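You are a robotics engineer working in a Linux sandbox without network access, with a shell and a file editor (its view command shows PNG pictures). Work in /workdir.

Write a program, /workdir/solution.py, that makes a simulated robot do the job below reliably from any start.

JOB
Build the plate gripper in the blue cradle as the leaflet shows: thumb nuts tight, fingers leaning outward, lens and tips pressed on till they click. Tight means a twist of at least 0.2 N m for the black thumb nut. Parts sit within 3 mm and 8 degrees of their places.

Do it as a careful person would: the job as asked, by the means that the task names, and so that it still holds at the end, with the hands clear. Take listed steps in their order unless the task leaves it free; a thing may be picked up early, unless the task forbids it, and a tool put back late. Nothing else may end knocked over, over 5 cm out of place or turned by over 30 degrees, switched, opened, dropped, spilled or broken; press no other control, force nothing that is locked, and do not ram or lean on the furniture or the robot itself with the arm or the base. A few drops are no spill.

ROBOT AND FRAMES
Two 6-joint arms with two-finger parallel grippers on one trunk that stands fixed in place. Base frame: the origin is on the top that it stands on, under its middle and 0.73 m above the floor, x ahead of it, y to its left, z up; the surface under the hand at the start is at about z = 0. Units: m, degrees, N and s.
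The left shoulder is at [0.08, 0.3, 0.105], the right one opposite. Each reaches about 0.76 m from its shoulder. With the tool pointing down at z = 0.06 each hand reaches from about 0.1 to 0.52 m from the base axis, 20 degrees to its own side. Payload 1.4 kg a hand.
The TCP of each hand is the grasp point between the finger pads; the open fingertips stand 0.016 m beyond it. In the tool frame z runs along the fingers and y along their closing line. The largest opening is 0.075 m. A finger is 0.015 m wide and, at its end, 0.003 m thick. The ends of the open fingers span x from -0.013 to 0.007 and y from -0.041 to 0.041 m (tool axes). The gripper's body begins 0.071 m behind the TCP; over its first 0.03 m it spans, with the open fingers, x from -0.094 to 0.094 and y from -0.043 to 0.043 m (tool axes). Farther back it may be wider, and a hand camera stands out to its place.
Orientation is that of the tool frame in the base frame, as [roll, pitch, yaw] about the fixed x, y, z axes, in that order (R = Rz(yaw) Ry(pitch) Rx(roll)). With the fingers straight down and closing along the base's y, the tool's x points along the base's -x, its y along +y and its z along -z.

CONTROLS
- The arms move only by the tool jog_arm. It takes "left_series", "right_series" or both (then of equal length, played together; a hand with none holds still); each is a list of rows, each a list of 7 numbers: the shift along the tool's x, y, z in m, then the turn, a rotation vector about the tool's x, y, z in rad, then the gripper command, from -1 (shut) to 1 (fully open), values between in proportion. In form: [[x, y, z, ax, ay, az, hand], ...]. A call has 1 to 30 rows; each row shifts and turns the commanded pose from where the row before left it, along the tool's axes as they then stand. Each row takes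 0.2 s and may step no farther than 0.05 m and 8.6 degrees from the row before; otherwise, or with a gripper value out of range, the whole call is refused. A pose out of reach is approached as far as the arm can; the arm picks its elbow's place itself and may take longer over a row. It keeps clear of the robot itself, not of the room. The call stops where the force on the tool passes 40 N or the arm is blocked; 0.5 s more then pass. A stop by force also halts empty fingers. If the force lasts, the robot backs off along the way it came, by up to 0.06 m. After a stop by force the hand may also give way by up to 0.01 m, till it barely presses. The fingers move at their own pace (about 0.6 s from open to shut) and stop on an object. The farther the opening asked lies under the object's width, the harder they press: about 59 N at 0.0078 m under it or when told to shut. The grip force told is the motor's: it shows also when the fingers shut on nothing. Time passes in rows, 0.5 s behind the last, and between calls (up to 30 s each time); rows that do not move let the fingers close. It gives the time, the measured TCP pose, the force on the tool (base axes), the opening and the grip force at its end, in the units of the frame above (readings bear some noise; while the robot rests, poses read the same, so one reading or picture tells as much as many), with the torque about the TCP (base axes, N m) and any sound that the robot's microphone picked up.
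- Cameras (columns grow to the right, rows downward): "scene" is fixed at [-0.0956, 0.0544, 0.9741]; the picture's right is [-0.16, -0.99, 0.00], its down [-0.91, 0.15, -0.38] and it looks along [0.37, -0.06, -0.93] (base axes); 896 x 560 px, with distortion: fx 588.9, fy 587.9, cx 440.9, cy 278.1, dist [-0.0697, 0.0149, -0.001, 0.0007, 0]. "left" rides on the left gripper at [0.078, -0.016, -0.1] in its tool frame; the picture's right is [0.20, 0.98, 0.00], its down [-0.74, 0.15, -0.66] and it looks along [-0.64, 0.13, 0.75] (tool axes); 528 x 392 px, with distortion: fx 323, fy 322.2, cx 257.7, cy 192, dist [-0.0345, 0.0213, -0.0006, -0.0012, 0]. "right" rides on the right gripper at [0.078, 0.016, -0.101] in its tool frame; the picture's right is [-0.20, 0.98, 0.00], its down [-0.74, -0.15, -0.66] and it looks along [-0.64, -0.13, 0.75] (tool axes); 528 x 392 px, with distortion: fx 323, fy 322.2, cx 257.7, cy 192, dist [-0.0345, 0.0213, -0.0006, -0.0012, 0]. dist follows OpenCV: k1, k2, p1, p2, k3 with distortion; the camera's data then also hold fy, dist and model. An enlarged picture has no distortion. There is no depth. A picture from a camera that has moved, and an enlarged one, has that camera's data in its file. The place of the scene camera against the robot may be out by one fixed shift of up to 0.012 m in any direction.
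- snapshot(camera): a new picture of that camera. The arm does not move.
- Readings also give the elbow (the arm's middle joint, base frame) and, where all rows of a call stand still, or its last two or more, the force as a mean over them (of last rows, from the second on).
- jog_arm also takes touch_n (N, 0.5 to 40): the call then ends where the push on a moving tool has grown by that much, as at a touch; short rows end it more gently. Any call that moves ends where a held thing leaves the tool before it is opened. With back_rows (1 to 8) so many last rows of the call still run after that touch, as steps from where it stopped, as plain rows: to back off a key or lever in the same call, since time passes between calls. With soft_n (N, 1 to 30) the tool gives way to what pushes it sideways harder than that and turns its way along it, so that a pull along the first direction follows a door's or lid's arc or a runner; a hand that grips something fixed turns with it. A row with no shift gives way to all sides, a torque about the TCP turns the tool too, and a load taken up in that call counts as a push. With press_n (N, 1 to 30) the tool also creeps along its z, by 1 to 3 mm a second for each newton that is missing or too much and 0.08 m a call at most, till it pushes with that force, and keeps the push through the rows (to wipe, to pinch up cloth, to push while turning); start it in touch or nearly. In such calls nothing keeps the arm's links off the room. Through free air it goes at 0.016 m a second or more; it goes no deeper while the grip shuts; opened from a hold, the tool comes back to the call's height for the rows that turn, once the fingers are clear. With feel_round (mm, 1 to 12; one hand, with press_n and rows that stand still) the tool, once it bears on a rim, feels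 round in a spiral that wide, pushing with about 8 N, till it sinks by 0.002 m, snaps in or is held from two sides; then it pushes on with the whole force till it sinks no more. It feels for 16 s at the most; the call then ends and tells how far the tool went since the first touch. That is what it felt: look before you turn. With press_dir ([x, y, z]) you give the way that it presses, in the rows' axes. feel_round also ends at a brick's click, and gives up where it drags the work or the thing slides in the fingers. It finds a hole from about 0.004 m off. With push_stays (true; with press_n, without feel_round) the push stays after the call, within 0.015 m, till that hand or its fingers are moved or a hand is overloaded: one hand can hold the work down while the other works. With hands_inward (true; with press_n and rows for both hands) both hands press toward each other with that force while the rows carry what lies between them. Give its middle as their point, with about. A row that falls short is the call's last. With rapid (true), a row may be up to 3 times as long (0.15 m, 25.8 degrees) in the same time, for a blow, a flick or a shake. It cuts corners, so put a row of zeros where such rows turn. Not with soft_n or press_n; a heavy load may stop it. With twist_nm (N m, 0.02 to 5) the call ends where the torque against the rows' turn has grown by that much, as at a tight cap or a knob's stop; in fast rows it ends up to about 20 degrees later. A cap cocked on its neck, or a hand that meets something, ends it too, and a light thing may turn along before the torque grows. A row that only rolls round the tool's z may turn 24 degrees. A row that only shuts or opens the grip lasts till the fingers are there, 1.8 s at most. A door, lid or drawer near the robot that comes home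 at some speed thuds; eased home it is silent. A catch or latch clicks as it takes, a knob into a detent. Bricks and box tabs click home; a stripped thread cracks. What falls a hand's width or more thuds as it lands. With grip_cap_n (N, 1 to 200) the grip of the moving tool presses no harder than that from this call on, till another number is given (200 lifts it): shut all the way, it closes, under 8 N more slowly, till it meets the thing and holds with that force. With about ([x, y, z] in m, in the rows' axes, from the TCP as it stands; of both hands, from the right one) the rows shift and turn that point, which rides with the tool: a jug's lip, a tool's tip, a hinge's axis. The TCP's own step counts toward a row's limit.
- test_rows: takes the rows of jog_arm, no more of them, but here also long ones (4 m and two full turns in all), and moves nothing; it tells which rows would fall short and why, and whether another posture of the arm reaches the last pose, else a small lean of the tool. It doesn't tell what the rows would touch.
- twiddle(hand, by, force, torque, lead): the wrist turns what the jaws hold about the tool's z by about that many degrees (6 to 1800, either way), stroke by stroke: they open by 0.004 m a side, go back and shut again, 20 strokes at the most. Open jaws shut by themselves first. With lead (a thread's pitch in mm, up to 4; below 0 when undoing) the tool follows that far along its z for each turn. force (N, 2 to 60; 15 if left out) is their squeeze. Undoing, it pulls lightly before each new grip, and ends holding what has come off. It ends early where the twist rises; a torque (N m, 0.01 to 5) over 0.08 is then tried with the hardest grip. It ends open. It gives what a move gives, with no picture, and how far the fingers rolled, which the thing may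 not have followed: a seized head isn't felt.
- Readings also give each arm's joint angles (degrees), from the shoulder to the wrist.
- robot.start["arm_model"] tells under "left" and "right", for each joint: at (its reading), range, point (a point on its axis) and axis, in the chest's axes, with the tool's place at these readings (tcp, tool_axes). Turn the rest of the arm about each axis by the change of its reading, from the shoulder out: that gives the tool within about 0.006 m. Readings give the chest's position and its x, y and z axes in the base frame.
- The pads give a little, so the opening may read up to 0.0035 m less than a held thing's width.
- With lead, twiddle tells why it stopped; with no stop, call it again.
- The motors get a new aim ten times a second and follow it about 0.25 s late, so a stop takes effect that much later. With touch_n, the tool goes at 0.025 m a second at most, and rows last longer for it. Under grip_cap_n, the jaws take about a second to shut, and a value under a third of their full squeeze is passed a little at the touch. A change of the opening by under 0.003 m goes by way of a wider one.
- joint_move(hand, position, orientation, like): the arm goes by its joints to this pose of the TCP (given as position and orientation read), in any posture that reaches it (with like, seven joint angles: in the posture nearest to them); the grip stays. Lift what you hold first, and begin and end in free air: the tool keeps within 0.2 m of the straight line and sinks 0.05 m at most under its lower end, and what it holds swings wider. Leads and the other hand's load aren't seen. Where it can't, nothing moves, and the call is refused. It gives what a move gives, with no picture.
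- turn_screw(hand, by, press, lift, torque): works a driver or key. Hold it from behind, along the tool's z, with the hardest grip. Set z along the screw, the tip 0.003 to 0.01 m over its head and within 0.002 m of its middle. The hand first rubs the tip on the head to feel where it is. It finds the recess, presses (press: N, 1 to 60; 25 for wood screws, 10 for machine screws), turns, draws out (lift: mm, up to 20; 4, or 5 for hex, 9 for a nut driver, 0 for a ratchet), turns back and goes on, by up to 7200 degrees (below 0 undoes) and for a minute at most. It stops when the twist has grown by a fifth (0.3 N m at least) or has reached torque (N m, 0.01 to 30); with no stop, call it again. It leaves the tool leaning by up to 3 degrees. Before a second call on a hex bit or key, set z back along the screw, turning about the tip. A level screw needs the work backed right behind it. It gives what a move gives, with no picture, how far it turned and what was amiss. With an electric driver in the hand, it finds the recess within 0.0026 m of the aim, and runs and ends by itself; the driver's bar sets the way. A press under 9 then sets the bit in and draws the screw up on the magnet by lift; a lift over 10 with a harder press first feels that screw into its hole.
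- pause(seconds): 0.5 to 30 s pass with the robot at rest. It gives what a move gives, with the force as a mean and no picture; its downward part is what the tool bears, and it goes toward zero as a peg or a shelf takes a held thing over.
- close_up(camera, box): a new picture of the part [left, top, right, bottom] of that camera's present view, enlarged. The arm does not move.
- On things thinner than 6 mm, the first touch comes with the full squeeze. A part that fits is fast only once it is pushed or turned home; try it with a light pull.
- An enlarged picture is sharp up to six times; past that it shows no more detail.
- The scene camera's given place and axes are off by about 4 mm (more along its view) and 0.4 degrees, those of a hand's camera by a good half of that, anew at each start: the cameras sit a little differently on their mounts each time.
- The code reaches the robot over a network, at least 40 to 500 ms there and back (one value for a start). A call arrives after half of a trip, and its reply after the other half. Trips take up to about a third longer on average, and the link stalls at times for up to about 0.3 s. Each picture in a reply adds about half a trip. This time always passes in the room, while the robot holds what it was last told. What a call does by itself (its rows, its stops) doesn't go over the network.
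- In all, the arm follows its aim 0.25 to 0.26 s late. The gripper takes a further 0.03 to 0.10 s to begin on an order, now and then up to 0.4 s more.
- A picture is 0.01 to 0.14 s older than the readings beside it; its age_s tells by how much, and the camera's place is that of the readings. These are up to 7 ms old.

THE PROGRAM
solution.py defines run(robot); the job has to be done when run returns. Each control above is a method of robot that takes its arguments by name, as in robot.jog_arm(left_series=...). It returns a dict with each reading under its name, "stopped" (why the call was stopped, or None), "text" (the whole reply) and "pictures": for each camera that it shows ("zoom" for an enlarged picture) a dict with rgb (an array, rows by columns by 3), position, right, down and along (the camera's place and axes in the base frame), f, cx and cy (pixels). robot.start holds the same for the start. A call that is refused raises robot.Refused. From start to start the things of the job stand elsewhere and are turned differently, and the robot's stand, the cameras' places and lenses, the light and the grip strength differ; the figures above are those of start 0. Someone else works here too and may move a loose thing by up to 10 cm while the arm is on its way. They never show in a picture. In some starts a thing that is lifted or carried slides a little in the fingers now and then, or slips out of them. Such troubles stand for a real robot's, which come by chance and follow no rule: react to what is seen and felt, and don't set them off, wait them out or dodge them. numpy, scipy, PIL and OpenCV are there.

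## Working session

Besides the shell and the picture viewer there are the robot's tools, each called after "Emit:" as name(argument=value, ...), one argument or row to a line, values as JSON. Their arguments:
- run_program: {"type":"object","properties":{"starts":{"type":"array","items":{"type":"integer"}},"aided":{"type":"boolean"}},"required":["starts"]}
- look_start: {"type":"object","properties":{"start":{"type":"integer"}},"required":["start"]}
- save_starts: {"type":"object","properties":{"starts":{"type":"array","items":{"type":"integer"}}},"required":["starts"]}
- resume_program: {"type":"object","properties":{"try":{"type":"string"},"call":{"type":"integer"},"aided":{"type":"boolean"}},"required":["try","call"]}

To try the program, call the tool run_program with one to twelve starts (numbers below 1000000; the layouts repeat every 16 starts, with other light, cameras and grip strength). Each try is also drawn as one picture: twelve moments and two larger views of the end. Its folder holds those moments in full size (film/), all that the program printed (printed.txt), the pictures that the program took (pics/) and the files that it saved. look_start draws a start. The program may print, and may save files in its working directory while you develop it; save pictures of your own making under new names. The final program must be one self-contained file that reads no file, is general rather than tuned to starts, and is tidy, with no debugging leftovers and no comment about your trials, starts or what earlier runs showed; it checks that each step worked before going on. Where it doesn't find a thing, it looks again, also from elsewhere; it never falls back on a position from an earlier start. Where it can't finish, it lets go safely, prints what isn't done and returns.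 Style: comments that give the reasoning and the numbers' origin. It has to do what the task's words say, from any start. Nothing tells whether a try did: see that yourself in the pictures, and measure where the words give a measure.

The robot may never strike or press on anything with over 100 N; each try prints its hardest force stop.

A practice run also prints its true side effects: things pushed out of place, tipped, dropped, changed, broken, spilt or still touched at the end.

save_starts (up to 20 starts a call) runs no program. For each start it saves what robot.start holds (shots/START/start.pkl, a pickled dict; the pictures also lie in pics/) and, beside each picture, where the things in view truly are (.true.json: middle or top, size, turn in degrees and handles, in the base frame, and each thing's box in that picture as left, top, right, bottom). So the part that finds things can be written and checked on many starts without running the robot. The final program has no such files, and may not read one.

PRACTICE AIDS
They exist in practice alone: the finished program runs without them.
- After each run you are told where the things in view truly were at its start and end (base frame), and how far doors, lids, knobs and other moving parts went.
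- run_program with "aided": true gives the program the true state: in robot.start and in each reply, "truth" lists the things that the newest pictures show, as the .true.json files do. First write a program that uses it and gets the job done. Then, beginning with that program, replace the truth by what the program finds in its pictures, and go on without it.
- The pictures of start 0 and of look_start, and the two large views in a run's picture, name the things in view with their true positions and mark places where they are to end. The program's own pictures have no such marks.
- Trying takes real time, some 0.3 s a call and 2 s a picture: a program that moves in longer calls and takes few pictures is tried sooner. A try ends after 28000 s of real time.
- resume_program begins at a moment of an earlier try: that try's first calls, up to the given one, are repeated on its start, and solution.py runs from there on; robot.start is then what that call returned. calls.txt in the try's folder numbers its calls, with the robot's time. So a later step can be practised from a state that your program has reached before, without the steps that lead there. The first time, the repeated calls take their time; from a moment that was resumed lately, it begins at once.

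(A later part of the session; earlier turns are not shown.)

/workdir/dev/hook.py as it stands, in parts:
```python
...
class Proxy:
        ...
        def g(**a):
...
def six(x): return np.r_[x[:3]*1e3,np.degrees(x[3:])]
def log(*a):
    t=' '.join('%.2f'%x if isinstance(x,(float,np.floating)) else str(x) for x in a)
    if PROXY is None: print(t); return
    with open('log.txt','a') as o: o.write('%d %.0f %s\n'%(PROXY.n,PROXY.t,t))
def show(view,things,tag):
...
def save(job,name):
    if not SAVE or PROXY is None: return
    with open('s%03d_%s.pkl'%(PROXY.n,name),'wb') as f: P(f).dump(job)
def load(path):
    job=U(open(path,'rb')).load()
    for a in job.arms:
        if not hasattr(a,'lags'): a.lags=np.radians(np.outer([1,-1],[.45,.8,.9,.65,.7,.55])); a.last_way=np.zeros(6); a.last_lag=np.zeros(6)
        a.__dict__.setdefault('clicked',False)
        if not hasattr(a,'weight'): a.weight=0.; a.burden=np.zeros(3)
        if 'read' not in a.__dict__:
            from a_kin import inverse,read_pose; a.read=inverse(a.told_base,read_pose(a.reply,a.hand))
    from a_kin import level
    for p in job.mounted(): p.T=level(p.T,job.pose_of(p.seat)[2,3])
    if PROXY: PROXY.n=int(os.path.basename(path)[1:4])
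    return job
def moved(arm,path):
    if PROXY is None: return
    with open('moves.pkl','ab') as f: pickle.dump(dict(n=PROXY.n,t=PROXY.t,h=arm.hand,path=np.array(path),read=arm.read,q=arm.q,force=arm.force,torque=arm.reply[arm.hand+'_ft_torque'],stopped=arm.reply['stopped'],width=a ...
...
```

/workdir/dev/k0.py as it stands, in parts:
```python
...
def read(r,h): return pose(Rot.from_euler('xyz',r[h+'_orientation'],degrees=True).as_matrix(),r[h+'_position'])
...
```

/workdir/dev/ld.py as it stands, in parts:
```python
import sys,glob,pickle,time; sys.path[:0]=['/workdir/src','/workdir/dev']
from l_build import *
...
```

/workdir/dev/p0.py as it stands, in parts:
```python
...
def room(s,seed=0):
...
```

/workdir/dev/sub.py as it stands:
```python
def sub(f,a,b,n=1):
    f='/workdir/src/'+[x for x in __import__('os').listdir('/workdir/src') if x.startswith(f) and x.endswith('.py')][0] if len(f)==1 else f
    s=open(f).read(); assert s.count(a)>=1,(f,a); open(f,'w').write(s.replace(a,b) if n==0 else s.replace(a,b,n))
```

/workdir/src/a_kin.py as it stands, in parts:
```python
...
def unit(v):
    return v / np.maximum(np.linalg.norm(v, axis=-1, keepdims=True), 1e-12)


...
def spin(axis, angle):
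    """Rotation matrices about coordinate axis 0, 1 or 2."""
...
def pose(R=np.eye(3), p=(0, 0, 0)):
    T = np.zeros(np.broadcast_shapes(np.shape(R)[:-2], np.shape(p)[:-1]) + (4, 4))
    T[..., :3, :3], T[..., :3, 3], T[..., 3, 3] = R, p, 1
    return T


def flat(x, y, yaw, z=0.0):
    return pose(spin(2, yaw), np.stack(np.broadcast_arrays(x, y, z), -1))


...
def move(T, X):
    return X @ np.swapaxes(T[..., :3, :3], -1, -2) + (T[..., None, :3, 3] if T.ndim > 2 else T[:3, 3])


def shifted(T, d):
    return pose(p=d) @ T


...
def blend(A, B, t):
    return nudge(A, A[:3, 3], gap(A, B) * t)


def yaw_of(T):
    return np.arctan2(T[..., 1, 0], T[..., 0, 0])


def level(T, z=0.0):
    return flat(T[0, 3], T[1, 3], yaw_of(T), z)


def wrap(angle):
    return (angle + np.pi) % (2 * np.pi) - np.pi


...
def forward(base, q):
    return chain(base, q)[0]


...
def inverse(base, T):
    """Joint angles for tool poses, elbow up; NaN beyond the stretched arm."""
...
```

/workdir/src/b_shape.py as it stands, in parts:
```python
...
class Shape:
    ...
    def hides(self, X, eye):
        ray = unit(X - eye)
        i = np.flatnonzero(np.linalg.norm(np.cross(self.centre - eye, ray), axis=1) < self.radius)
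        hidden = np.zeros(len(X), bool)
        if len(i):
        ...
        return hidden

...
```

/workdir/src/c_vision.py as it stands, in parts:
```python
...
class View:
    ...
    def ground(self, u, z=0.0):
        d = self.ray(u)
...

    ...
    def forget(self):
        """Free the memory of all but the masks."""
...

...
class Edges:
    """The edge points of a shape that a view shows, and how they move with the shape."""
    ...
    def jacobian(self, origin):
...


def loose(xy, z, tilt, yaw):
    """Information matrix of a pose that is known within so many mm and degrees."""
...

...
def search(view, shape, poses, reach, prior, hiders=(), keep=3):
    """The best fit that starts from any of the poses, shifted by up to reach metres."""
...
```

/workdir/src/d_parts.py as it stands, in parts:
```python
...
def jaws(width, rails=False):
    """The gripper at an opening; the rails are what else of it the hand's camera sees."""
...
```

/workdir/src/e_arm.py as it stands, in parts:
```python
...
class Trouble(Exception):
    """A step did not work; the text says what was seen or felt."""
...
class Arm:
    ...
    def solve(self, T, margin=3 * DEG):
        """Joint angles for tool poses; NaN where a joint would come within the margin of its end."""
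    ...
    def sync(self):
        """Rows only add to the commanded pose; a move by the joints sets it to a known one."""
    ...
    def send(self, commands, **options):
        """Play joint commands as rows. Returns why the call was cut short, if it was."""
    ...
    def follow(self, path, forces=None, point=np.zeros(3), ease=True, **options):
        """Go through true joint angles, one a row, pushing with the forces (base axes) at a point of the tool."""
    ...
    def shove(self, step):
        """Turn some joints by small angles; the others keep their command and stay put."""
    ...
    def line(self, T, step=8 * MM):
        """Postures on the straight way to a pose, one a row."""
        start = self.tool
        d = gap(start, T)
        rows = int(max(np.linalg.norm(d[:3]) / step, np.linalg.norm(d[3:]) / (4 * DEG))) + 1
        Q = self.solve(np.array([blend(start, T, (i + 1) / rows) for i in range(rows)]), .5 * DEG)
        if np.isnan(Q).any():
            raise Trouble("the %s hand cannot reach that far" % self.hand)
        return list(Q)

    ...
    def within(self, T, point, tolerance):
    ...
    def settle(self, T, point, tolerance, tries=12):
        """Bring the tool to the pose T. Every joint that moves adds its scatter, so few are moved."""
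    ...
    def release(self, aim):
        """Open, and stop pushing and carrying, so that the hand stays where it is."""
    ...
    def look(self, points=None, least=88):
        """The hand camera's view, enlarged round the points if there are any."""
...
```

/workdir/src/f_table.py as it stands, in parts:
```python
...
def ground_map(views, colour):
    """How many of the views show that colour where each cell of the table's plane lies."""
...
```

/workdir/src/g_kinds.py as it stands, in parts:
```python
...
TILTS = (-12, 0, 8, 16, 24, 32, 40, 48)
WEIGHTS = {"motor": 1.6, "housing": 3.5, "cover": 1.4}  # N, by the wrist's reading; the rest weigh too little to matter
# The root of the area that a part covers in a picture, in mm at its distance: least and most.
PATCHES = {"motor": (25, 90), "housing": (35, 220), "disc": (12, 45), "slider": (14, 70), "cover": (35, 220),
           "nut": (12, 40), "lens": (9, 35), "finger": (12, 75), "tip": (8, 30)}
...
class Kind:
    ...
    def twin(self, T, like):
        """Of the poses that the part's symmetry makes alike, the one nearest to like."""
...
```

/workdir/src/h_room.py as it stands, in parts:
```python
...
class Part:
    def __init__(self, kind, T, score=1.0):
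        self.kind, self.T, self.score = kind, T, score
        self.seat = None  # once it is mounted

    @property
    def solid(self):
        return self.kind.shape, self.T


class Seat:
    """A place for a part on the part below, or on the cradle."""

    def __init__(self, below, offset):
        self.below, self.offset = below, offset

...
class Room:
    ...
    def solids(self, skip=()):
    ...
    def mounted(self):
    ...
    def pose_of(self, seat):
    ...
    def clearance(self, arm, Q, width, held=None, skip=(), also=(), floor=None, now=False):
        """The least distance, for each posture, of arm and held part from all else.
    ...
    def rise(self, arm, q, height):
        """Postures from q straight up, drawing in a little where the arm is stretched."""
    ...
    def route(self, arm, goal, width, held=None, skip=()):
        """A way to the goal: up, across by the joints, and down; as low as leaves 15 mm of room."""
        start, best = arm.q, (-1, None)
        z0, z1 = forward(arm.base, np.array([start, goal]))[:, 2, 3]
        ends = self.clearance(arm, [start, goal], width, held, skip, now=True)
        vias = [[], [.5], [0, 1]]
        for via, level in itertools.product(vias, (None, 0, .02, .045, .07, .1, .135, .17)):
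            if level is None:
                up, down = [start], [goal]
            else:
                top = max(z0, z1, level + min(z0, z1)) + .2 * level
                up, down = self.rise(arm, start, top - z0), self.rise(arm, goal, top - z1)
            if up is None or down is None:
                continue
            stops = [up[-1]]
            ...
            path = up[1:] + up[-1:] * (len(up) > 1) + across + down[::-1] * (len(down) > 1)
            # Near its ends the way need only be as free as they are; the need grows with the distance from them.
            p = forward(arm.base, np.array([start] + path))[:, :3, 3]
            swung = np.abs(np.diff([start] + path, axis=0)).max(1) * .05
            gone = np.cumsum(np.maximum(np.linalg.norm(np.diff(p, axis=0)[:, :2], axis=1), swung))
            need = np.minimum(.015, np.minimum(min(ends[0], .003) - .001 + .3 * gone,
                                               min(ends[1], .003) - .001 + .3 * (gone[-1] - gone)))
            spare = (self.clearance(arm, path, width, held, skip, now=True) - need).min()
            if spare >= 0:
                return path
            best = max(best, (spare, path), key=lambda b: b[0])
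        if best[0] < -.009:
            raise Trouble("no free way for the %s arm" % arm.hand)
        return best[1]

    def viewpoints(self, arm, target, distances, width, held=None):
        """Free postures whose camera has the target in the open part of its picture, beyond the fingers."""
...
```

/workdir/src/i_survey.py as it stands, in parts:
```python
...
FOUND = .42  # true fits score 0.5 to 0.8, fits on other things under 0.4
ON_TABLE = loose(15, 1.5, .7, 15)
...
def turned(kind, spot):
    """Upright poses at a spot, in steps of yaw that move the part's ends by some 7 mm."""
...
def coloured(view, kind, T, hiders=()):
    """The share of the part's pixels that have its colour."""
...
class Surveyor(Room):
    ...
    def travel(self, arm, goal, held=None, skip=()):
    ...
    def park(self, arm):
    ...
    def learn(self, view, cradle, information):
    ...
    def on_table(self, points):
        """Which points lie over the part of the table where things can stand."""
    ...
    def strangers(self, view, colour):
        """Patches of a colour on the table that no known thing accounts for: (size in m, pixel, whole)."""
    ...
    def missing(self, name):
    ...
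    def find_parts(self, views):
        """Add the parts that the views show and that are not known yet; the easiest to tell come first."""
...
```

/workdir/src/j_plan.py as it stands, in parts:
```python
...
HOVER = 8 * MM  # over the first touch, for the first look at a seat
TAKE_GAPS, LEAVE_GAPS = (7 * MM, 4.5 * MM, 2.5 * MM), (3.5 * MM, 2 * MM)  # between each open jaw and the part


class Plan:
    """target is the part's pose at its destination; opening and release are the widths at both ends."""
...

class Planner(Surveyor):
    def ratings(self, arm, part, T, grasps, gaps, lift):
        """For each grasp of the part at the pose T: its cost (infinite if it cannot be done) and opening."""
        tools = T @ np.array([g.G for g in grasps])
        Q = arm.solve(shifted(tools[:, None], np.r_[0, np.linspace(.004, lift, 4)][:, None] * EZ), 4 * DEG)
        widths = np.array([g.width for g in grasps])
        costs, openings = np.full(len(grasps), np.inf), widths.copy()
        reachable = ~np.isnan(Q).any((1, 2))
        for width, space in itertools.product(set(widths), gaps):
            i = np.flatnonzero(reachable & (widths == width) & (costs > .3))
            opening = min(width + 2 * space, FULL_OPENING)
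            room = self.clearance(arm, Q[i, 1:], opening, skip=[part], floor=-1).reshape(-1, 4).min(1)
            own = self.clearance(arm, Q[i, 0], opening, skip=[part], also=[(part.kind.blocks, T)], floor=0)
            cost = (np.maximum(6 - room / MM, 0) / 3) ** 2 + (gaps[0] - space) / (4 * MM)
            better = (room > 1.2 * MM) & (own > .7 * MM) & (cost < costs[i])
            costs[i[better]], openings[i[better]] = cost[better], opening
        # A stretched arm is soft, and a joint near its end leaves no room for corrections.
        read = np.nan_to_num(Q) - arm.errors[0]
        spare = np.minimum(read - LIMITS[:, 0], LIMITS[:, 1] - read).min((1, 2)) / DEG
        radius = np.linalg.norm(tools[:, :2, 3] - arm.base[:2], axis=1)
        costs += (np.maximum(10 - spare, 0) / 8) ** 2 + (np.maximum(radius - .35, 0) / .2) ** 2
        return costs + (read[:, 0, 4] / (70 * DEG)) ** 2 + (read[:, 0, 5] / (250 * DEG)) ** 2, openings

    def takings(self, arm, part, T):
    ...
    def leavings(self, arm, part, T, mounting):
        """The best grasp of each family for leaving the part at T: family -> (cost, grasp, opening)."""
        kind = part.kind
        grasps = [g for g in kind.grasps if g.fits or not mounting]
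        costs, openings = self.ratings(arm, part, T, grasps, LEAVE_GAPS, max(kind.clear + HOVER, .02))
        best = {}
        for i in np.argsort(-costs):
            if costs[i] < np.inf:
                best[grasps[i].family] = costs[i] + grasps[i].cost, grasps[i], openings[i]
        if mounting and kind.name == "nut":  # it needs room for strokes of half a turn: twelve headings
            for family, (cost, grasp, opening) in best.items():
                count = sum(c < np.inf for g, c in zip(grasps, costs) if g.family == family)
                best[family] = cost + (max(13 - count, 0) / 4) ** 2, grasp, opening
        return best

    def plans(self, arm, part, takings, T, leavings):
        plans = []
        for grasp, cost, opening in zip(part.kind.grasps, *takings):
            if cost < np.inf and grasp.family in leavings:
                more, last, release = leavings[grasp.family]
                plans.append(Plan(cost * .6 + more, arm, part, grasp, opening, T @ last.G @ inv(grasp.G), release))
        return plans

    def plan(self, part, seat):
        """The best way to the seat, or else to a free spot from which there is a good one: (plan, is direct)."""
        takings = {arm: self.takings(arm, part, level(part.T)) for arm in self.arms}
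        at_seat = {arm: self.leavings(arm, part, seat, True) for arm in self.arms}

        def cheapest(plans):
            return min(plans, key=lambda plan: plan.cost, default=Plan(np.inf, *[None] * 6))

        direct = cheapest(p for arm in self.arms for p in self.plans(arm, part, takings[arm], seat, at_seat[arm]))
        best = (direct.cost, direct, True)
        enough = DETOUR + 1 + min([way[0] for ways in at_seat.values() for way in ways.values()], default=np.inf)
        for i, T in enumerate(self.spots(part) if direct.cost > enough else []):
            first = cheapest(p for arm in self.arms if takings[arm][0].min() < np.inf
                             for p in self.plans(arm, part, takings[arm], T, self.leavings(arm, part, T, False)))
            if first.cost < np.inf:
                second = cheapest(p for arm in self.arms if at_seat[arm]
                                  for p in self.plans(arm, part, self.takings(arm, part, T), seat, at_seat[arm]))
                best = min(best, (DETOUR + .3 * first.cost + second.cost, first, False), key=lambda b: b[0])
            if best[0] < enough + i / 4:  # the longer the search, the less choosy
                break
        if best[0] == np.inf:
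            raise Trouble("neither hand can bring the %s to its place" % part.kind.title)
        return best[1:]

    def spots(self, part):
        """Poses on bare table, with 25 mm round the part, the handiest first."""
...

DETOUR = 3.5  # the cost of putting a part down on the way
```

```bash
cd /workdir; python --version; cp -r src /workdir/dev/src_029; cat > /tmp/e.py <<'EOF'
import sys; sys.path.insert(0,'/workdir/dev')
from sub import sub
sub('g','''# N, by the wrist's reading; the rest weigh too little to matter
''','''# N, by the wrist's reading; the rest weigh too little to matter

''')
sub('h','''        self.seat = None  # once it is mounted
''','''        self.seat = None  # once it is mounted
        self.slack = False  # of a nut that is on its stud but not yet tight
''')
sub('h','''        return self.kind.shape, self.T

''','''        return self.kind.shape, self.T

    @property
    def upright(self):
        """Its pose without the errors of measuring: level, and on the table unless it clearly lies on something."""
        return level(self.T, self.T[2, 3] * (self.T[2, 3] > .006))

''')
sub('h','''        """A way to the goal: up, across by the joints, and down; as low as leaves 15 mm of room."""
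''','''        """A way to the goal: up, across by the joints, and down; as low as leaves 15 mm of room.

        An empty hand crosses over the tallest loose part if it can, as that may have been moved.
        """
        tallest = max([p.kind.height for p in self.parts if not p.seat and not held], default=0)
''')
sub('h','''            if spare >= 0:
                return path''','''            midway = np.minimum(gone, gone[-1] - gone) > .04
            spare = min(spare, max((p[1:, 2] - TIP_Z - tallest - .005)[midway].min(initial=0), -.001))
            if spare >= 0:
                return path''')
sub('j','''class Planner(Surveyor):
''','''class Planner(Surveyor):
    def __init__(self, robot):
        super().__init__(robot)
        self.failures = []  # (arm, pose of its tool) for each grasp that went wrong

''')
sub('j','''        return costs + (read[:, 0, 4]''','''        for failed in (U for a, U in self.failures if a is arm):  # like within about 20 mm or 25 degrees
            costs += 2.5 * np.exp(-np.sum(((tools - failed) * [1.6, 1.6, 1.6, 50]) ** 2, axis=(1, 2)))
        return costs + (read[:, 0, 4]''')
sub('j','''        if mounting and kind.name == "nut":  # it needs room for strokes of half a turn: twelve headings
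            for family, (cost, grasp, opening) in best.items():
                count = sum(c < np.inf for g, c in zip(grasps, costs) if g.family == family)
                best[family] = cost + (max(13 - count, 0) / 4) ** 2, grasp, opening
        return best
''','''        return best

    def turning(self, nut):
        """The hand and the grasp for screwing a nut. Strokes of half a turn need thirteen headings in a row."""
        options = []
        for arm, tilt in itertools.product(self.arms, TILTS):
            grasps = [g for g in nut.kind.grasps if g.family[1] == tilt]
            costs, _ = self.ratings(arm, nut, nut.upright, grasps, [(NUT_OPENING - grasps[0].width) / 2], .03)
            i = costs.argmin()
            free = np.roll(costs < np.inf, -i)
            run = np.argmin(np.r_[free, False]) + np.argmin(np.r_[free[::-1], False])
            if run > 2:
                options.append((costs[i] + grasps[i].cost + (max(13 - run, 0) / 4) ** 2, arm, grasps[i]))
        if not options:
            raise Trouble("neither hand can turn the thumb nut")
        return min(options, key=lambda option: option[0])[1:]
''')
sub('j','self.takings(arm, part, level(part.T))','self.takings(arm, part, part.upright)')
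sub('j','''

DETOUR = 3.5  # the cost of putting a part down on the way''','')
sub('j','''# between each open jaw and the part
''','''# between each open jaw and the part
NUT_OPENING = .042  # swinging back round a nut, the hand strays by up to 6 mm
DETOUR = 3.5  # the cost of putting a part down on the way; a good grasp costs under 1
''')
EOF
python /tmp/e.py; tail -c 300 src/j_plan.py
cat > src/k_hand.py <<'EOF'
from j_plan import *  # build: skip


# ----------------------------------------------------------------------------
# Finding a part again, taking it up and putting it down
# ----------------------------------------------------------------------------

STILL_THERE = .33  # the score that confirms a part where it is expected
LOOK_HEIGHT = .045  # from here the camera sees past the jaws to what they will take
EMPTY = .003  # jaws that are closer than this hold nothing
STAR = np.r_[np.eye(3), -np.eye(3)]


def around(shape, T, margin):
    """Points that frame a shape in a picture."""
    return (move(T, shape.corners[::3])[:, None] + margin * STAR).reshape(-1, 3)


def finer(path):
    """The path with a posture put in between each two."""
    return [q for a, b in zip(path, path[1:]) for q in ((a + b) / 2, b)]


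class Load:
    """A part in a hand. H is its pose in the tool frame; score is how well it fitted there."""

    def __init__(self, arm, part, H, score):
        self.arm, self.part, self.kind, self.H, self.score = arm, part, part.kind, H, score

    @property
    def T(self):
        return self.arm.tool @ self.H


class Handler(Planner):
    def __init__(self, robot):
        super().__init__(robot)
        self.load = None
        self.leads, self.visited = [], []  # where missing parts were last seen; where they have been looked for

    def use(self, arm):
        for other in self.arms:
            if other is not arm:
                self.park(other)

    def go(self, arm, T):
        """Travel to a pose of the tool, or as near to its lean as the arm gets."""
        goal = self.reach(arm, T)[0]
        if np.isnan(goal).any():
            raise Trouble("the %s hand cannot reach that far" % arm.hand)
        load = self.load
        self.travel(arm, goal, load and (load.kind, load.H), [load.part] if load else [])

    def lift(self, arm, height):
        path = self.rise(arm, arm.q, height)
        if path is None:
            raise Trouble("the %s hand cannot rise" % arm.hand)
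        arm.follow(finer(path))

    # -- looking for parts ---------------------------------------------------

    def lacking(self):
        return [kind for kind in KINDS.values() if self.missing(kind.name) > 0]

    def lose(self, part):
        """Note that a part is not where it was thought to be. What the old views show no longer holds."""
        self.parts.remove(part)
        self.leads.append(part.T[:3, 3] * [1, 1, 0])
        self.views, self.visited = [], []

    def refresh(self, view):
        """Forget the loose parts that are not where they were, and look for all that are missing."""
        for part in [p for p in self.parts if not p.seat]:
            shape, others, distance = part.kind.shape, self.solids([part]), np.linalg.norm(part.T[:3, 3] - view.eye)
            if distance < .4 and Edges(view, shape, part.T, others).seen > .7:
                T, score, _ = search(view, shape, [part.T], .015, ON_TABLE, others)
                if score < STILL_THERE or coloured(view, part.kind, T, others) < .3:
                    log("gone", part.kind.name, part.T[:3, 3], score, coloured(view, part.kind, T, others))  # build: skip
                    show(view, [(shape, T)], "gone")  # build: skip
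                    self.lose(part)
                elif score > FOUND and distance < .28:
                    part.T = T
        self.find_parts([view])
        self.views += [view] * bool(self.lacking())
        view.forget()

    def face(self, spot, used):
        """Bring a camera to the handiest view of a spot that is not from the places used. Returns its arm."""
        options = []
        for arm in self.arms:
            Q = self.viewpoints(arm, spot, (.2, .27, .35, .45), 0)
            eyes = (forward(arm.base, Q) @ arm.mount)[:, :3, 3]
            sight = eyes - spot
            cost = np.abs(Q - arm.q).sum(1) / 8 + np.abs(Q[:, 4]) + 8 * np.linalg.norm(sight, axis=1) - unit(sight)[:, 2]
            for eye in used:
                cost += 2 * (np.linalg.norm(eyes - eye, axis=1) < .08)
            for shape, T in self.solids():
                cost += 3 * shape.hides(move(inv(T), eyes), move(inv(T), spot + .01 * EZ))
            options += zip(cost, itertools.repeat(arm), Q)
        for _, arm, q in sorted(options, key=lambda option: option[0])[:12:3]:
            self.use(arm)
            if self.clearance(arm, q, 0, now=True)[0] > .015:
                arm.aim = 0.0
                self.travel(arm, q)
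                return arm
        return None

    def next_spot(self):
        """Where to look: where a part was last, then at patches of its colour, then at what was seen least."""
        patches = [(not whole, view.ground(u, kind.height / 2)) for view in self.views[::-1] for kind in self.lacking()
                   for size, u, whole in self.strangers(view, kind.colour) if kind.patch[0] < size / MM < kind.patch[1]]
        for spot in self.leads + [spot for _, spot in sorted(patches, key=lambda patch: patch[0])]:
            if all(np.linalg.norm((spot - v)[:2]) > .04 for v in self.visited):
                return spot
        unseen = self.on_table(GRID) / (1 + 20 * ground_map(self.views, "table"))
        for v in self.visited:
            unseen *= .2 + .8 * (np.linalg.norm(GRID - v, axis=2) > .07)
        centres, reach = (self.leads, .15) if self.leads else ([self.cradle[:3, 3]], .45)
        unseen *= sum(np.exp(-(np.linalg.norm(GRID - c, axis=2) / reach) ** 2) for c in centres)
        unseen = cv2.GaussianBlur(unseen.astype(np.float32), (0, 0), .025 / CELL)
        return GRID[np.unravel_index(unseen.argmax(), unseen.shape)]

    def hunt(self, looks):
        """Look for the missing parts. Any place may hold the tallest of them, and the hands keep above that."""
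        try:
            for _ in range(looks):
                if self.lacking():
                    self.floor = max(kind.height for kind in self.lacking())
                    self.look_at(self.next_spot())
        finally:
            self.floor = 0.0
        self.leads *= bool(self.lacking())

    def look_at(self, spot):
        """Search a wide view and a close-up of a spot."""
        log("hunt", [k.name for k in self.lacking()], spot)  # build: skip
        self.visited.append(spot)
        arm = self.face(spot, [view.eye for view in self.views])
        if arm:
            view = arm.look()
            self.refresh(view)
            show(view, self.solids(), "lookat")  # build: skip
            if self.lacking():
                view = arm.look(spot + .06 * STAR)
                self.find_parts([view])
                show(view, self.solids(), "lookclose")  # build: skip

    def locate(self, arm, part):
        """Measure a part in a close-up; False if it is not there."""
        kind, others = part.kind, self.solids([part])
        view = arm.look(around(kind.shape, part.T, .008))
        poses = [part.upright]
        if kind.period:
            poses += list(shifted(turned(kind, move(part.T, kind.shape.centre)), part.upright[2, 3] * EZ))
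        T, score, _ = search(view, kind.shape, poses, .01, loose(10, .15 if part.seat else .8, .3, 10), others)
        log("locate", kind.name, six(gap(part.T, kind.twin(T, part.T))), score)  # build: skip
        show(view, [(kind.shape, T)], "locate")  # build: skip
        if score > STILL_THERE:
            part.T = kind.twin(level(T, (part.T if part.seat else T)[2, 3]), part.T)
        return score > STILL_THERE

    # -- taking and leaving --------------------------------------------------

    def take(self, plan):
        """Grip the part. False if it, or what stands round it, is not as the plan had it."""
        arm, part, kind, G = plan.arm, plan.part, plan.part.kind, plan.grasp.G
        planned, space = part.T, (plan.opening - plan.grasp.width) / 2
        self.use(arm)
        arm.aim = plan.opening
        self.go(arm, shifted(planned @ G, max(LOOK_HEIGHT, kind.height + .004) * EZ))
        self.refresh(arm.look())
        if part in self.parts and not self.locate(arm, part):
            self.lose(part)
        if part not in self.parts or np.abs(move(part.T, kind.ends) - move(planned, kind.ends)).max() > .006:
            return False
        if self.ratings(arm, part, part.upright, [plan.grasp], [space], kind.height + .004)[0][0] == np.inf:
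            return False
        goal = part.T @ G
        over = part.T[2, 3] + kind.height + .004 - (goal[2, 3] - TIP_Z)
        arm.settle(shifted(goal, over * EZ), np.zeros(3), (space / MM / 2.5, 4, 1.5, 3))
        arm.follow(arm.line(shifted(goal, .001 * EZ), 5 * MM))
        arm.settle(goal, np.zeros(3), (1.2, .9, .8, min(2, 2 * kind.swing / DEG)))
        log("at grasp", six(gap(goal, arm.tool)), arm.force)  # build: skip
        if arm.tool[2, 3] - goal[2, 3] > .003:
            raise Trouble("the jaws came down on something beside the %s" % kind.title)
        H = inv(arm.tool) @ part.T
        H = shifted(H, -move(H, G[:3, 3])[1] * EY)  # the jaws bring it to their middle
        self.grip(arm, kind, plan.grasp)
        view = arm.look(around(kind.shape, arm.tool @ H, .004))
        T, score, _ = fit([view], kind.shape, view.tool @ H, loose(1, .5, .7, 2), (8, 5, 3, 2, 1.3, .9), self.solids([part]))
        log("in hand", six(gap(view.tool @ H, T)), score)  # build: skip
        show(view, [(kind.shape, T), (jaws(round(arm.width, 4)), view.tool)], "hand")  # build: skip
        if score < STILL_THERE:
            raise Trouble("the %s does not lie in the jaws as it should" % kind.title)
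        self.load = Load(arm, part, inv(view.tool) @ T, score)
        arm.weight, arm.burden = kind.weight, move(self.load.H, kind.shape.centre)
        self.visited.append(part.T[:3, 3])  # the old views still show it there
        if part.upright[2, 3]:
            self.lift(arm, kind.clear + .004)
        return True

    def grip(self, arm, kind, grasp):
        arm.grip(0.0)
        log("gripped", arm.width / MM, grasp.width / MM, arm.reply[arm.hand + "_finger_force"])  # build: skip
        if not -.005 < arm.width - grasp.width < .003:
            raise Trouble("the jaws closed to %.0f mm on the %s" % (arm.width / MM, kind.title))

    def watch_load(self, view, downs=(0, .002, .005), swings=(0, -5, 5, -12, 12)):
        """Measure the part in the hand again: it may have slid down (m), or swung about the closing line (degrees)."""
        load, tool = self.load, view.tool
        shape, before = load.kind.shape, tool @ load.H
        T, score, _ = fit([view], shape, before, loose(.4, .4, .7, 1))
        if score < .85 * load.score or np.abs(move(T, shape.corners) - move(before, shape.corners)).max() > .8 * MM:
            for down, swing in itertools.product(downs, swings):
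                start = shifted(tool @ pose(spin(1, swing * DEG)) @ load.H, -down * EZ)
                other, better, _ = fit([view], shape, start, loose(2, 3, 5, 3), (8, 5, 3, 2, 1.3, .9))
                if better > score + .03:
                    T, score = other, better
        log("load", six(gap(before, T)), score, load.score)  # build: skip
        if score < .55 * load.score or load.arm.width < EMPTY:
            show(view, [(shape, T)], "shifted")  # build: skip
            raise Trouble("the %s has shifted in the jaws" % load.kind.title)
        load.H = inv(tool) @ T

    def let_go(self, opening):
        """Open, and rise till the fingertips are over the part and the camera sees it."""
        arm, part = self.load.arm, self.load.part
        part.T, self.load = self.load.T, None
        arm.release(opening)
        self.lift(arm, max(part.T[2, 3] + part.kind.height + .008 - (arm.tool[2, 3] - TIP_Z), .03))

    def set_down(self, target, opening):
        load, arm = self.load, self.load.arm
        self.go(arm, shifted(target, .02 * EZ) @ inv(load.H))
        self.watch_load(arm.look(around(load.kind.shape, load.T, .006)))
        arm.follow(arm.line(shifted(target, -.001 * EZ) @ inv(load.H), 3 * MM))
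        self.let_go(opening)
        load.part.T = level(load.part.T)

    def put_back(self):
        """Put the load on bare table, feeling for it step by step, since it may have shifted in the jaws."""
        load, arm = self.load, self.load.arm
        opening = min(arm.width + .01, FULL_OPENING)
        try:
            self.watch_load(arm.look(around(load.kind.shape, load.T, .025)), np.arange(0, .025, .004), range(-36, 37, 9))
        except Trouble:
            pass
        targets = np.array([T @ flat(0, 0, turn) for T in self.spots(load.part) for turn in (0, np.pi)]).reshape(-1, 4, 4)
        Q = arm.solve(shifted(targets, .03 * EZ) @ inv(load.H), 8 * DEG)
        usable = (self.clearance(arm, Q, opening, skip=[load.part]) > .02) & ~np.isnan(arm.solve(targets @ inv(load.H))[:, 0])
        if not usable.any():
            raise Trouble("there is no place to put the %s down" % load.kind.title)
        i = np.where(usable, np.abs(Q - arm.q).sum(1) + 2 * np.abs(Q[:, 4]), np.inf).argmin()
        self.go(arm, forward(arm.base, Q[i]))
        for height in np.arange(.024, -.02, -.004):
            arm.follow(arm.line(shifted(targets[i], height * EZ) @ inv(load.H), 3 * MM))
            log("  lowering", height / MM, load.T[2, 3] / MM, arm.force)  # build: skip
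            if load.T[2, 3] > height + .004:
                break
        self.let_go(opening)
        load.part.T = level(load.part.T)

    def recover(self):
        """After a trouble: free the hands, note a part that has fallen, and put down one that is still held."""
        load = self.load
        if load and load.arm.width < EMPTY:
            log("recover: lost", load.kind.name, load.T[:3, 3])  # build: skip
            show(load.arm.look(), [(load.kind.shape, load.T)], "lost")  # build: skip
            load.part.T, load.arm.weight, self.load = load.T, 0.0, None
            self.lose(load.part)
        for arm in self.arms:
            if not arm.synced:
                arm.sync()
            holding = self.load and self.load.arm is arm
            if not holding and arm.aim < arm.width - EMPTY:
                arm.release(min(arm.width + .01, FULL_OPENING))
            if holding or self.clearance(arm, arm.q, arm.width)[0] < .015:
                self.lift(arm, .04)
        if self.load:
            self.put_back()
EOF
cat > src/l_build.py <<'EOF'
from k_hand import *  # build: skip


# ----------------------------------------------------------------------------
# Fitting parts together
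# ----------------------------------------------------------------------------

ASSEMBLY = loose(2, 1, .3, .4)  # how well a calibrated arm knows where the cradle is
PITCH = 1 * MM  # of the studs' thread
TWIST = .45  # N m: twice what is asked, as the reading may be off by 0.15
GOES = 12  # for each part; a part that was moved, or has to change hands, takes several

# A slider has 0.6 mm of play in its channel and no chamfer, so it goes in tipped about its
# long axis and set to one side: one edge is 1.5 mm low and well inside, the other rests on the rim.
TIPPED, EDGE_DROP, ASIDE = 4 * DEG, 1.5 * MM, 1.5 * MM


def tipped(target, height, side, aside=ASIDE):
    """The pose that far over the seat; side says which edge is up, and is 0 for a level part."""
    return target @ pose(spin(0, side * TIPPED), [0, side * aside, height])


class Builder(Handler):
    def __init__(self, robot):
        super().__init__(robot)
        self.trying = None  # the arm and the grasp of the step in hand

    # -- seeing the assembly -------------------------------------------------

    def sight_assembly(self, views, guess, prior, hiders):
        """The cradle's pose in the views, from its edges and those of all that is mounted on it."""
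        members = [(CRADLE, np.eye(4))] + [(p.kind.shape, inv(self.cradle) @ p.T) for p in self.mounted()]
        return fit(views, members, guess, prior, (5, 2.5, 1.4, .9), hiders)

    def sight_seat(self, views, seat, cradle, hiders):
        """The seat's pose. The part below has some play, so its own edges have the last word."""
        shift = cradle @ inv(self.cradle)
        if seat.below is None:
            return cradle @ seat.offset
        others = [(shape, shift @ T) for shape, T in self.solids([seat.below])]
        T, score, _ = fit(views, seat.below.kind.shape, shift @ seat.below.T, loose(.4, .15, .5, .7), (3, 2, 1.3, .9),
                          others + hiders)
        log("  below", six(gap(shift @ seat.below.T, T)), score)  # build: skip
        return T @ seat.offset

    def inspect(self, arm, part):
        """Whether a part sits on its seat: it must fit there, and no better a little higher up."""
        kind = part.kind
        part.T = kind.twin(self.pose_of(part.seat), part.T)
        views = [arm.look(around(kind.shape, part.T, .008)), arm.look()]
        cradle, score, information = self.sight_assembly(views, self.cradle, ASSEMBLY, [])
        log("  inspect assembly", six(gap(self.cradle, cradle)), score)  # build: skip
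        shift = cradle @ inv(self.cradle)
        expected, others = shift @ part.T, [(shape, shift @ T) for shape, T in self.solids([part])]
        T, seated, _ = fit(views[:1], kind.shape, expected, loose(.7, .2, .3, 2), (5, 3, 2, 1.3, .9), others)
        U, raised, _ = max((fit(views[:1], kind.shape, shifted(expected, z * EZ), loose(.5, 2, 2, 3), hiders=others)
                            for z in np.linspace(.003, kind.entry, 4)), key=lambda f: f[1])
        log("  inspect", six(gap(expected, T)), seated, six(gap(expected, U)), raised)  # build: skip
        show(views[0], others + [(kind.shape, T)], "inspect")  # build: skip
        sits = seated > STILL_THERE and (raised < seated + .05 or U[2, 3] - expected[2, 3] < .002)
        part.T, part.score = (level(inv(shift) @ T, part.T[2, 3]), seated) if sits else (inv(shift) @ U, raised)
        if score > FOUND:
            self.learn(views[1], cradle, information)
        return sits

    def check(self, arm, part):
        """Inspect a part, from a second place if need be. One that does not sit is loose again, or lost."""
        if self.inspect(arm, part):
            return
        arm = self.face(move(part.T, part.kind.height * EZ), [move(arm.tool, arm.mount[:3, 3])]) or arm
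        if self.inspect(arm, part):
            return
        if part.score < STILL_THERE:
            self.lose(part)
        elif part.kind.name == "nut":
            part.slack = True
        else:
            part.seat = None
        raise Trouble("the %s does not sit in its place" % part.kind.title)

    # -- inserting -----------------------------------------------------------

    def align(self, plan, seat, aim, side):
        """Bring the load to 4 mm over the mouth of its fit, by sight. Returns its pose when seated.

        aim is added to where the seat is seen.
        """
        load, arm, kind = self.load, plan.arm, self.load.kind
        cradle, prior = self.cradle, ASSEMBLY
        hover = tipped(plan.target, kind.clear + HOVER, side)
        if kind.shape.radius > .06:  # it would hide what it goes on, so that is first seen from one side
            near = hover[:3, 1] * np.sign(hover[:3, 1] @ (arm.base - hover[:3, 3]))
            self.go(arm, shifted(hover, .055 * near + .015 * EZ) @ inv(load.H))
            view = arm.look()
            cradle, score, _ = self.sight_assembly([view], cradle, prior, [(kind.shape, load.T)])
            log("  aside", six(gap(self.cradle, cradle)), score)  # build: skip
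            show(view, [(s, cradle @ inv(self.cradle) @ T) for s, T in self.solids()] + [(kind.shape, load.T)], "aside")  # build: skip
            prior = loose(.7, .4, .15, .15)
        self.go(arm, cradle @ inv(self.cradle) @ hover @ inv(load.H))
        for attempt in range(7):
            frame = np.r_[around(kind.shape, load.T, .006), around(kind.shape, plan.target, .006)]
            views = [arm.look(frame)] + ([arm.look()] if attempt == 0 and kind.shape.radius < .06 else [])
            self.watch_load(views[0])
            held = [(kind.shape, views[0].tool @ load.H)]
            cradle, score, _ = self.sight_assembly(views, cradle, prior, held)
            log("  assembly", six(gap(self.cradle, cradle)), score)  # build: skip
            if score < .25:
                raise Trouble("the place for the %s is not to be made out" % kind.title)
            prior = loose(.5, .2, .08, .12)
            target = shifted(self.sight_seat(views, seat, cradle, held), aim)
            target = kind.twin(level(target, target[2, 3]), plan.target)
            show(views[0], held + [(s, cradle @ inv(self.cradle) @ T) for s, T in self.solids([load.part])], "align")  # build: skip
            # The last 4 mm are gone by the shoulder alone, which leaves the other joints where they are.
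            q = arm.line(tipped(target, kind.entry + abs(side) * EDGE_DROP, side) @ inv(load.H))[-1]
            goal, foot = forward(arm.base, q + self.dip(q, -4 * MM)), load.H[:3, 3]
            tolerance = np.array([.5, 2, min(1.5, 1.2 * kind.swing / DEG), .45 * kind.swing / DEG])
            log("  off", six(gap(goal @ load.H, load.T)))  # build: skip
            if attempt == 6 or attempt and arm.within(goal, foot, (1.1 + .2 * attempt) * tolerance):
                return target
            if kind.clear > kind.entry and not attempt:
                arm.settle(shifted(goal, (kind.clear - kind.entry + .002) * EZ), foot, 2.5 * tolerance)
            arm.settle(goal, foot, tolerance, 8)

    def dip(self, q, depth):
        """The turn of the shoulder that lowers the load by so much."""
        arm = self.load.arm
        return np.eye(6)[1] * depth / -jacobian(arm.base, q, (forward(arm.base, q) @ self.load.H)[:3, 3])[2, 1]

    def press(self, goal, force, cone=0.0, rows=4, way=-EZ):
        """Push the load to a pose with a force that leans by cone and circles, and ease off.

        A lean under the parts' friction cannot slide the load off a flat rim, but it works it down a chamfer.
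        """
        load, arm = self.load, self.load.arm
        t = np.arange(1, rows + 1)
        sway = cone * np.minimum(t / 5, 1) * np.minimum((rows - t) / 3, 1)
        forces = force * np.minimum(t / 3, 1)[:, None] * (way + np.c_[np.cos(t * .7), np.sin(t * .7), 0 * t] * sway[:, None])
        path = [blend(load.T, goal, min(1.5 * i / rows, 1)) @ flat(0, 0, 2.5 * s * load.kind.swing * np.sin(i * 1.1))
                for i, s in zip(t, sway)]
        Q = inverse(arm.base, np.array(path) @ inv(load.H))
        if np.isnan(Q).any():
            raise Trouble("the %s hand cannot reach that far" % arm.hand)
        arm.follow(list(Q), forces, load.H[:3, 3], ease=False)
        log("  pressed", six(gap(goal, load.T)), arm.force, arm.clicked)  # build: skip
        arm.follow([arm.q] * 2, np.outer([force / 2, 1], way), load.H[:3, 3], ease=False)

    def insert(self, target, side):
        """Lower the load into its fit, as far as a light push takes it. Returns its height over the seat."""
        load, arm, kind = self.load, self.load.arm, self.load.kind
        drop = abs(side) * EDGE_DROP

        def height():
            return load.T[2, 3] - target[2, 3]

        for _ in range(3):
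            arm.shove(self.dip(arm.q, height() - kind.entry + 2 * MM + drop / 2))
            log("  dipped", six(gap(target, load.T)), arm.force, arm.clicked)  # build: skip
            if height() < kind.entry + .5 * MM - drop / 2:
                break
        else:
            if side:  # the low edge is on the rim
                return height()
        if side and height() > kind.entry - 3.5 * MM:  # with the low edge against its wall, the high one falls in
            self.press(tipped(target, kind.entry - 4 * MM, side, -.6 * MM), 3.5, 0, 7, unit(-EZ - side * target[:3, 1]))
            log("  sided", six(gap(target, load.T)), arm.force, arm.clicked)  # build: skip
        if height() > kind.entry - 2.5 * MM:
            self.press(shifted(target, (kind.entry - 2 * MM - drop) * EZ), 5, .45, 24)
            log("  coned", six(gap(target, load.T)), arm.force, arm.clicked)  # build: skip
        for force in (2, 5):
            if kind.rest + .8 * MM < height() < kind.entry - 1.5 * MM and not arm.clicked:
                self.press(shifted(target, (kind.rest - MM) * EZ), force, .3, 16)
                log("  pushed", six(gap(target, load.T)), arm.force, arm.clicked)  # build: skip
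        return height()

    def fit_in(self, plan, seat):
        """Bring the load down its fit, to its seat or to its thread or catch. Returns the seat's pose as seen."""
        load, arm, kind = self.load, plan.arm, self.load.kind
        aim, side = np.zeros(3), 0
        if kind.name == "slider":  # tip it the way that leaves the joints more room
            Q = arm.solve(np.array([tipped(plan.target, kind.entry, s) for s in BOTH]) @ inv(load.H))
            side = BOTH[np.nan_to_num(np.abs(Q[:, 3:5]).max(1), nan=9).argmin()]
        for _ in range(4):
            target = self.align(plan, seat, aim, side)
            hook.save(self, "aligned")  # build: skip
            if kind.name in hook.STOP: raise SystemExit  # build: skip
            arm.clicked = False
            height = self.insert(target, side)
            if height < kind.rest + 1.5 * MM or kind.rest and arm.clicked:
                return target
            log("RIM", kind.name, height / MM)  # build: skip
            # It rests on the rim. A camera errs along its line of sight, and the height shows by how much.
            sight = move(arm.tool, arm.mount[:3, 3]) - target[:3, 3]
            if height > kind.entry - 1.5 * MM and not side:
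                aim = aim + sight / sight[2] * np.clip(height - kind.entry, -2 * MM, 2 * MM)
            arm.follow(arm.line(shifted(target, (kind.clear + .004) * EZ) @ inv(load.H), 3 * MM))
            side = -side
        raise Trouble("the %s does not go into its place" % kind.title)

    def snap(self, target, seat):
        """Press harder and harder till the load clicks home.

        A finger sits loosely and tips over under a push beside its foot, so the push aims at the foot.
        """
        load, arm = self.load, self.load.arm
        way = unit((seat.below.T - self.pose_of(seat))[:3, 3] * [.7, .7, 1])
        for force in (11, 17, 23, 29):
            if not arm.clicked:
                self.press(level(target, load.T[2, 3]), force, .1, 10, way)
                log("  snap", force, six(gap(target, load.T)), arm.clicked)  # build: skip
        self.press(target, 2)
        if not arm.clicked and load.T[2, 3] - target[2, 3] > MM:
            raise Trouble("the %s does not click" % load.kind.title)

    # -- screwing ------------------------------------------------------------

    def arc(self, arm, nut, step):
        """The postures that turn the tool about the nut's axis, in steps, as far as it can go."""
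        turns = flat(0, 0, step * np.arange(1, 30))
        Q = arm.solve(nut.upright @ turns @ inv(nut.upright) @ arm.tool, 5 * DEG)
        free = self.clearance(arm, Q, NUT_OPENING, skip=[nut]) > 1.5 * MM
        return list(Q[:np.argmin(np.r_[free, False])])

    def stroke(self, arm, nut):
        """Turn the gripped nut clockwise, seen from above, as far as the arm goes or till it is tight.

        Once it bears on the cover its twist grows by 0.0125 N m a degree, and the jaws slip at 0.9 N m.
        """
        def twist():
            return arm.reply[arm.hand + "_ft_torque"][2]

        start, path = yaw_of(arm.tool), self.arc(arm, nut, -6.8 * DEG)
        try:
            if path:
                arm.follow(path, np.tile(-2 * EZ, (len(path), 1)), move(inv(arm.tool), nut.T[:3, 3]), False, twist_nm=.2)
        except Trouble as trouble:
            if "torque" not in str(trouble):
                raise
        if not arm.synced or twist() > .2:
            lead = arm.command - arm.holding(arm.q)
            for q in self.arc(arm, nut, -4 * DEG)[:12]:
                if nut.slack:
                    arm.send([arm.holding(q) + lead] * 2)
                    log("   twist", twist(), arm.q[5] / DEG)  # build: skip
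                    nut.slack = twist() < TWIST
        turns = (wrap(start - yaw_of(arm.tool) - 2) + 2) / (2 * np.pi)  # a stroke may pass half a turn
        nut.T = shifted(nut.T, -min(turns * PITCH, nut.T[2, 3] - self.pose_of(nut.seat)[2, 3]) * EZ)
        log("  stroke", turns * 360, nut.T[2, 3] / MM, twist(), arm.width / MM)  # build: skip
        arm.release(NUT_OPENING)
        if not arm.synced:
            arm.sync()

    def tighten(self, nut):
        """Run a nut down its stud stroke by stroke, looking for it anew before each grip."""
        arm, grasp = self.turning(nut)
        log("turning", arm.hand, grasp.family)  # build: skip
        self.trying = arm, nut.upright @ grasp.G
        self.use(arm)
        arm.aim = NUT_OPENING
        self.go(arm, shifted(nut.upright @ grasp.G, .03 * EZ))
        for _ in range(24):  # six turns bring it down
            if not self.locate(arm, nut):
                nut.slack = False
                break
            goal = nut.kind.twin(nut.T, arm.tool @ inv(grasp.G)) @ grasp.G
            arm.settle(goal, np.zeros(3), (1.5, 1.3, 2, 10), 5)
            self.grip(arm, nut.kind, grasp)
            self.stroke(arm, nut)
            if not nut.slack:
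                self.lift(arm, .03)
                return self.check(arm, nut)
            back = self.arc(arm, nut, 6.8 * DEG)
            if not back:
                break
            arm.follow(back)
        self.lift(arm, .03)
        try:  # it may have come off its stud
            self.check(arm, nut)
        finally:
            nut.slack = True
        raise Trouble("the thumb nut is not tight yet")

    # -- the job -------------------------------------------------------------

    def mount(self, kind, seat):
        """One go at filling a seat. It may end with the part only found, or only brought within reach."""
        self.hunt(3 if any(p.kind is kind and not p.seat for p in self.parts) else 8)
        T, choice = self.pose_of(seat), [p for p in self.parts if p.kind is kind and not p.seat]
        if not choice:
            raise Trouble("the %s is not to be found" % kind.title)
        part = min(choice, key=lambda p: np.linalg.norm(p.T[:3, 3] - T[:3, 3]))
        plan, direct = self.plan(part, T)
        log("plan", kind.name, plan.arm.hand, plan.grasp.family, direct, plan.cost, plan.opening / MM, plan.release / MM)  # build: skip
        arm, self.trying = plan.arm, (plan.arm, part.T @ plan.grasp.G)
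        if not self.take(plan):
            return
        self.trying = arm, plan.target @ plan.grasp.G
        if not direct:
            return self.set_down(plan.target, plan.release)
        target = self.fit_in(plan, seat)
        if kind.name == "nut":  # a first stroke starts it on its thread
            part.T, part.seat, part.slack, self.load = shifted(target, kind.rest * EZ), seat, True, None
            self.stroke(arm, part)
            part.slack = True
            return self.lift(arm, .03)
        if kind.rest:
            self.snap(target, seat)
        part.seat = seat
        self.let_go(plan.release)
        self.check(arm, part)
        hook.save(self, kind.name)  # build: skip

    def seats(self, kind):
        """The kind's empty seats."""
        belows = [None] if kind.below == "cradle" else [p for p in self.mounted() if p.kind.name == kind.below]
        return [Seat(below, offset) for below in belows for offset in kind.seats
                if not any(p.kind is kind and p.seat.below is below and np.allclose(p.seat.offset, offset) for p in self.mounted())]

    def undone(self):
        """The kinds of which a part is not yet in place, in the leaflet's order."""
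        done = [p.kind for p in self.mounted() if not p.slack]
        return [kind for kind in KINDS.values() if done.count(kind) < NEEDED[kind.name]]

    def build(self):
        goes, troubled = dict.fromkeys(KINDS, 0), False
        troubled = getattr(self, "troubled", False)  # build: skip
        self.hunt(10)
        while self.undone():
            kind, slack = self.undone()[0], [p for p in self.mounted() if p.slack]
            goes[kind.name] += 1
            if goes[kind.name] > GOES * NEEDED[kind.name]:
                raise Trouble("too many goes at the %s" % kind.title)
            try:
                if troubled:
                    self.recover()
                    troubled = False
                    hook.save(self, "recovered")  # build: skip
                elif slack:
                    self.tighten(slack[0])
                    hook.save(self, "tight")  # build: skip
                else:
                    self.mount(kind, self.seats(kind)[0])
            except Trouble as trouble:
                print("Setback:", trouble)
                log("TROUBLE", trouble)  # build: skip
                if self.trying and not (self.load and self.load.arm.width < EMPTY):  # a slip is not the grasp's fault
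                    self.failures.append(self.trying)
                troubled = True
                self.troubled = True; hook.save(self, "trouble"); self.troubled = False  # build: skip
                if "trouble" in hook.STOP: raise SystemExit  # build: skip
            self.trying = None
        for arm in self.arms:
            self.park(arm)
EOF
python - <<'EOF'
import sys; sys.path.insert(0,'/workdir/dev')
from sub import sub
sub('/workdir/dev/hook.py',"    from a_kin import level\n    for p in job.mounted(): p.T=level(p.T,job.pose_of(p.seat)[2,3])\n","    for k,v in dict(load=None,leads=[],visited=[],failures=[],trying=None).items(): job.__dict__.setdefault(k,v)\n    for p in job.parts: p.__dict__.setdefault('slack',False)\n")
EOF
ls runs/029_start2/*.pkl runs/029_start6/*.pkl runs/029_start7/*.pkl| tr '\n' ' ' | sed 's/runs\///g'
```

```text
Python 3.13.15
     poses = (flat(*spots[i, :2], next(turns)) for i in np.argsort(order)[:150] for _ in range(2))
        free = (T for T in poses if self.on_table(move(T, 1.4 * part.kind.shape.corners)).all()
                and self.is_free(part.kind, T, [part], .025))
        return itertools.islice(free, 40)

029_start2/moves.pkl 029_start2/s060_survey.pkl 029_start2/s081_aligned.pkl 029_start2/s088_motor.pkl 029_start2/s117_aligned.pkl 029_start2/s129_housing.pkl 029_start2/s152_aligned.pkl 029_start2/s160_disc.pkl 029_start2/s179_aligned.pkl 029_start2/s186_slider.pkl 029_start2/s201_aligned.pkl 029_start2/s208_slider.pkl 029_start2/s230_aligned.pkl 029_start2/s241_cover.pkl 029_start2/s258_aligned.pkl 029_start2/s353_nut.pkl 029_start2/s378_aligned.pkl 029_start2/s520_trouble.pkl 029_start6/moves.pkl 029_start6/s060_survey.pkl 029_start6/s087_aligned.pkl 029_start6/s095_motor.pkl 029_start6/s110_aligned.pkl 029_start6/s122_housing.pkl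 029_start6/s136_aligned.pkl 029_start6/s143_disc.pkl 029_start6/s161_aligned.pkl 029_start6/s177_aligned.pkl 029_start6/s186_aligned.pkl 029_start6/s197_aligned.pkl 029_start6/s204_slider.pkl 029_start6/s224_aligned.pkl 029_start6/s232_aligned.pkl 029_start6/s240_slider.pkl 029_start6/s262_aligned.pkl 029_start6/s271_cover.pkl 029_start6/s290_aligned.pkl 029_start6/s377_nut.pkl 029_start6/s402_aligned.pkl 029_start6/s497_nut.pkl 029_start6/s533_aligned.pkl 029_start6/s544_lens.pkl 029_start6/s567_aligned.pkl 029_start6/s575_finger.pkl 029_start6/s612_trouble.pkl 029_start6/s630_trouble.pkl 029_start6/s647_trouble.pkl 029_start6/s665_trouble.pkl 029_start6/s682_trouble.pkl 029_start6/s700_trouble.pkl 029_start6/s718_trouble.pkl 029_start6/s736_trouble.pkl 029_start7/moves.pkl 029_start7/s062_survey.pkl 
```

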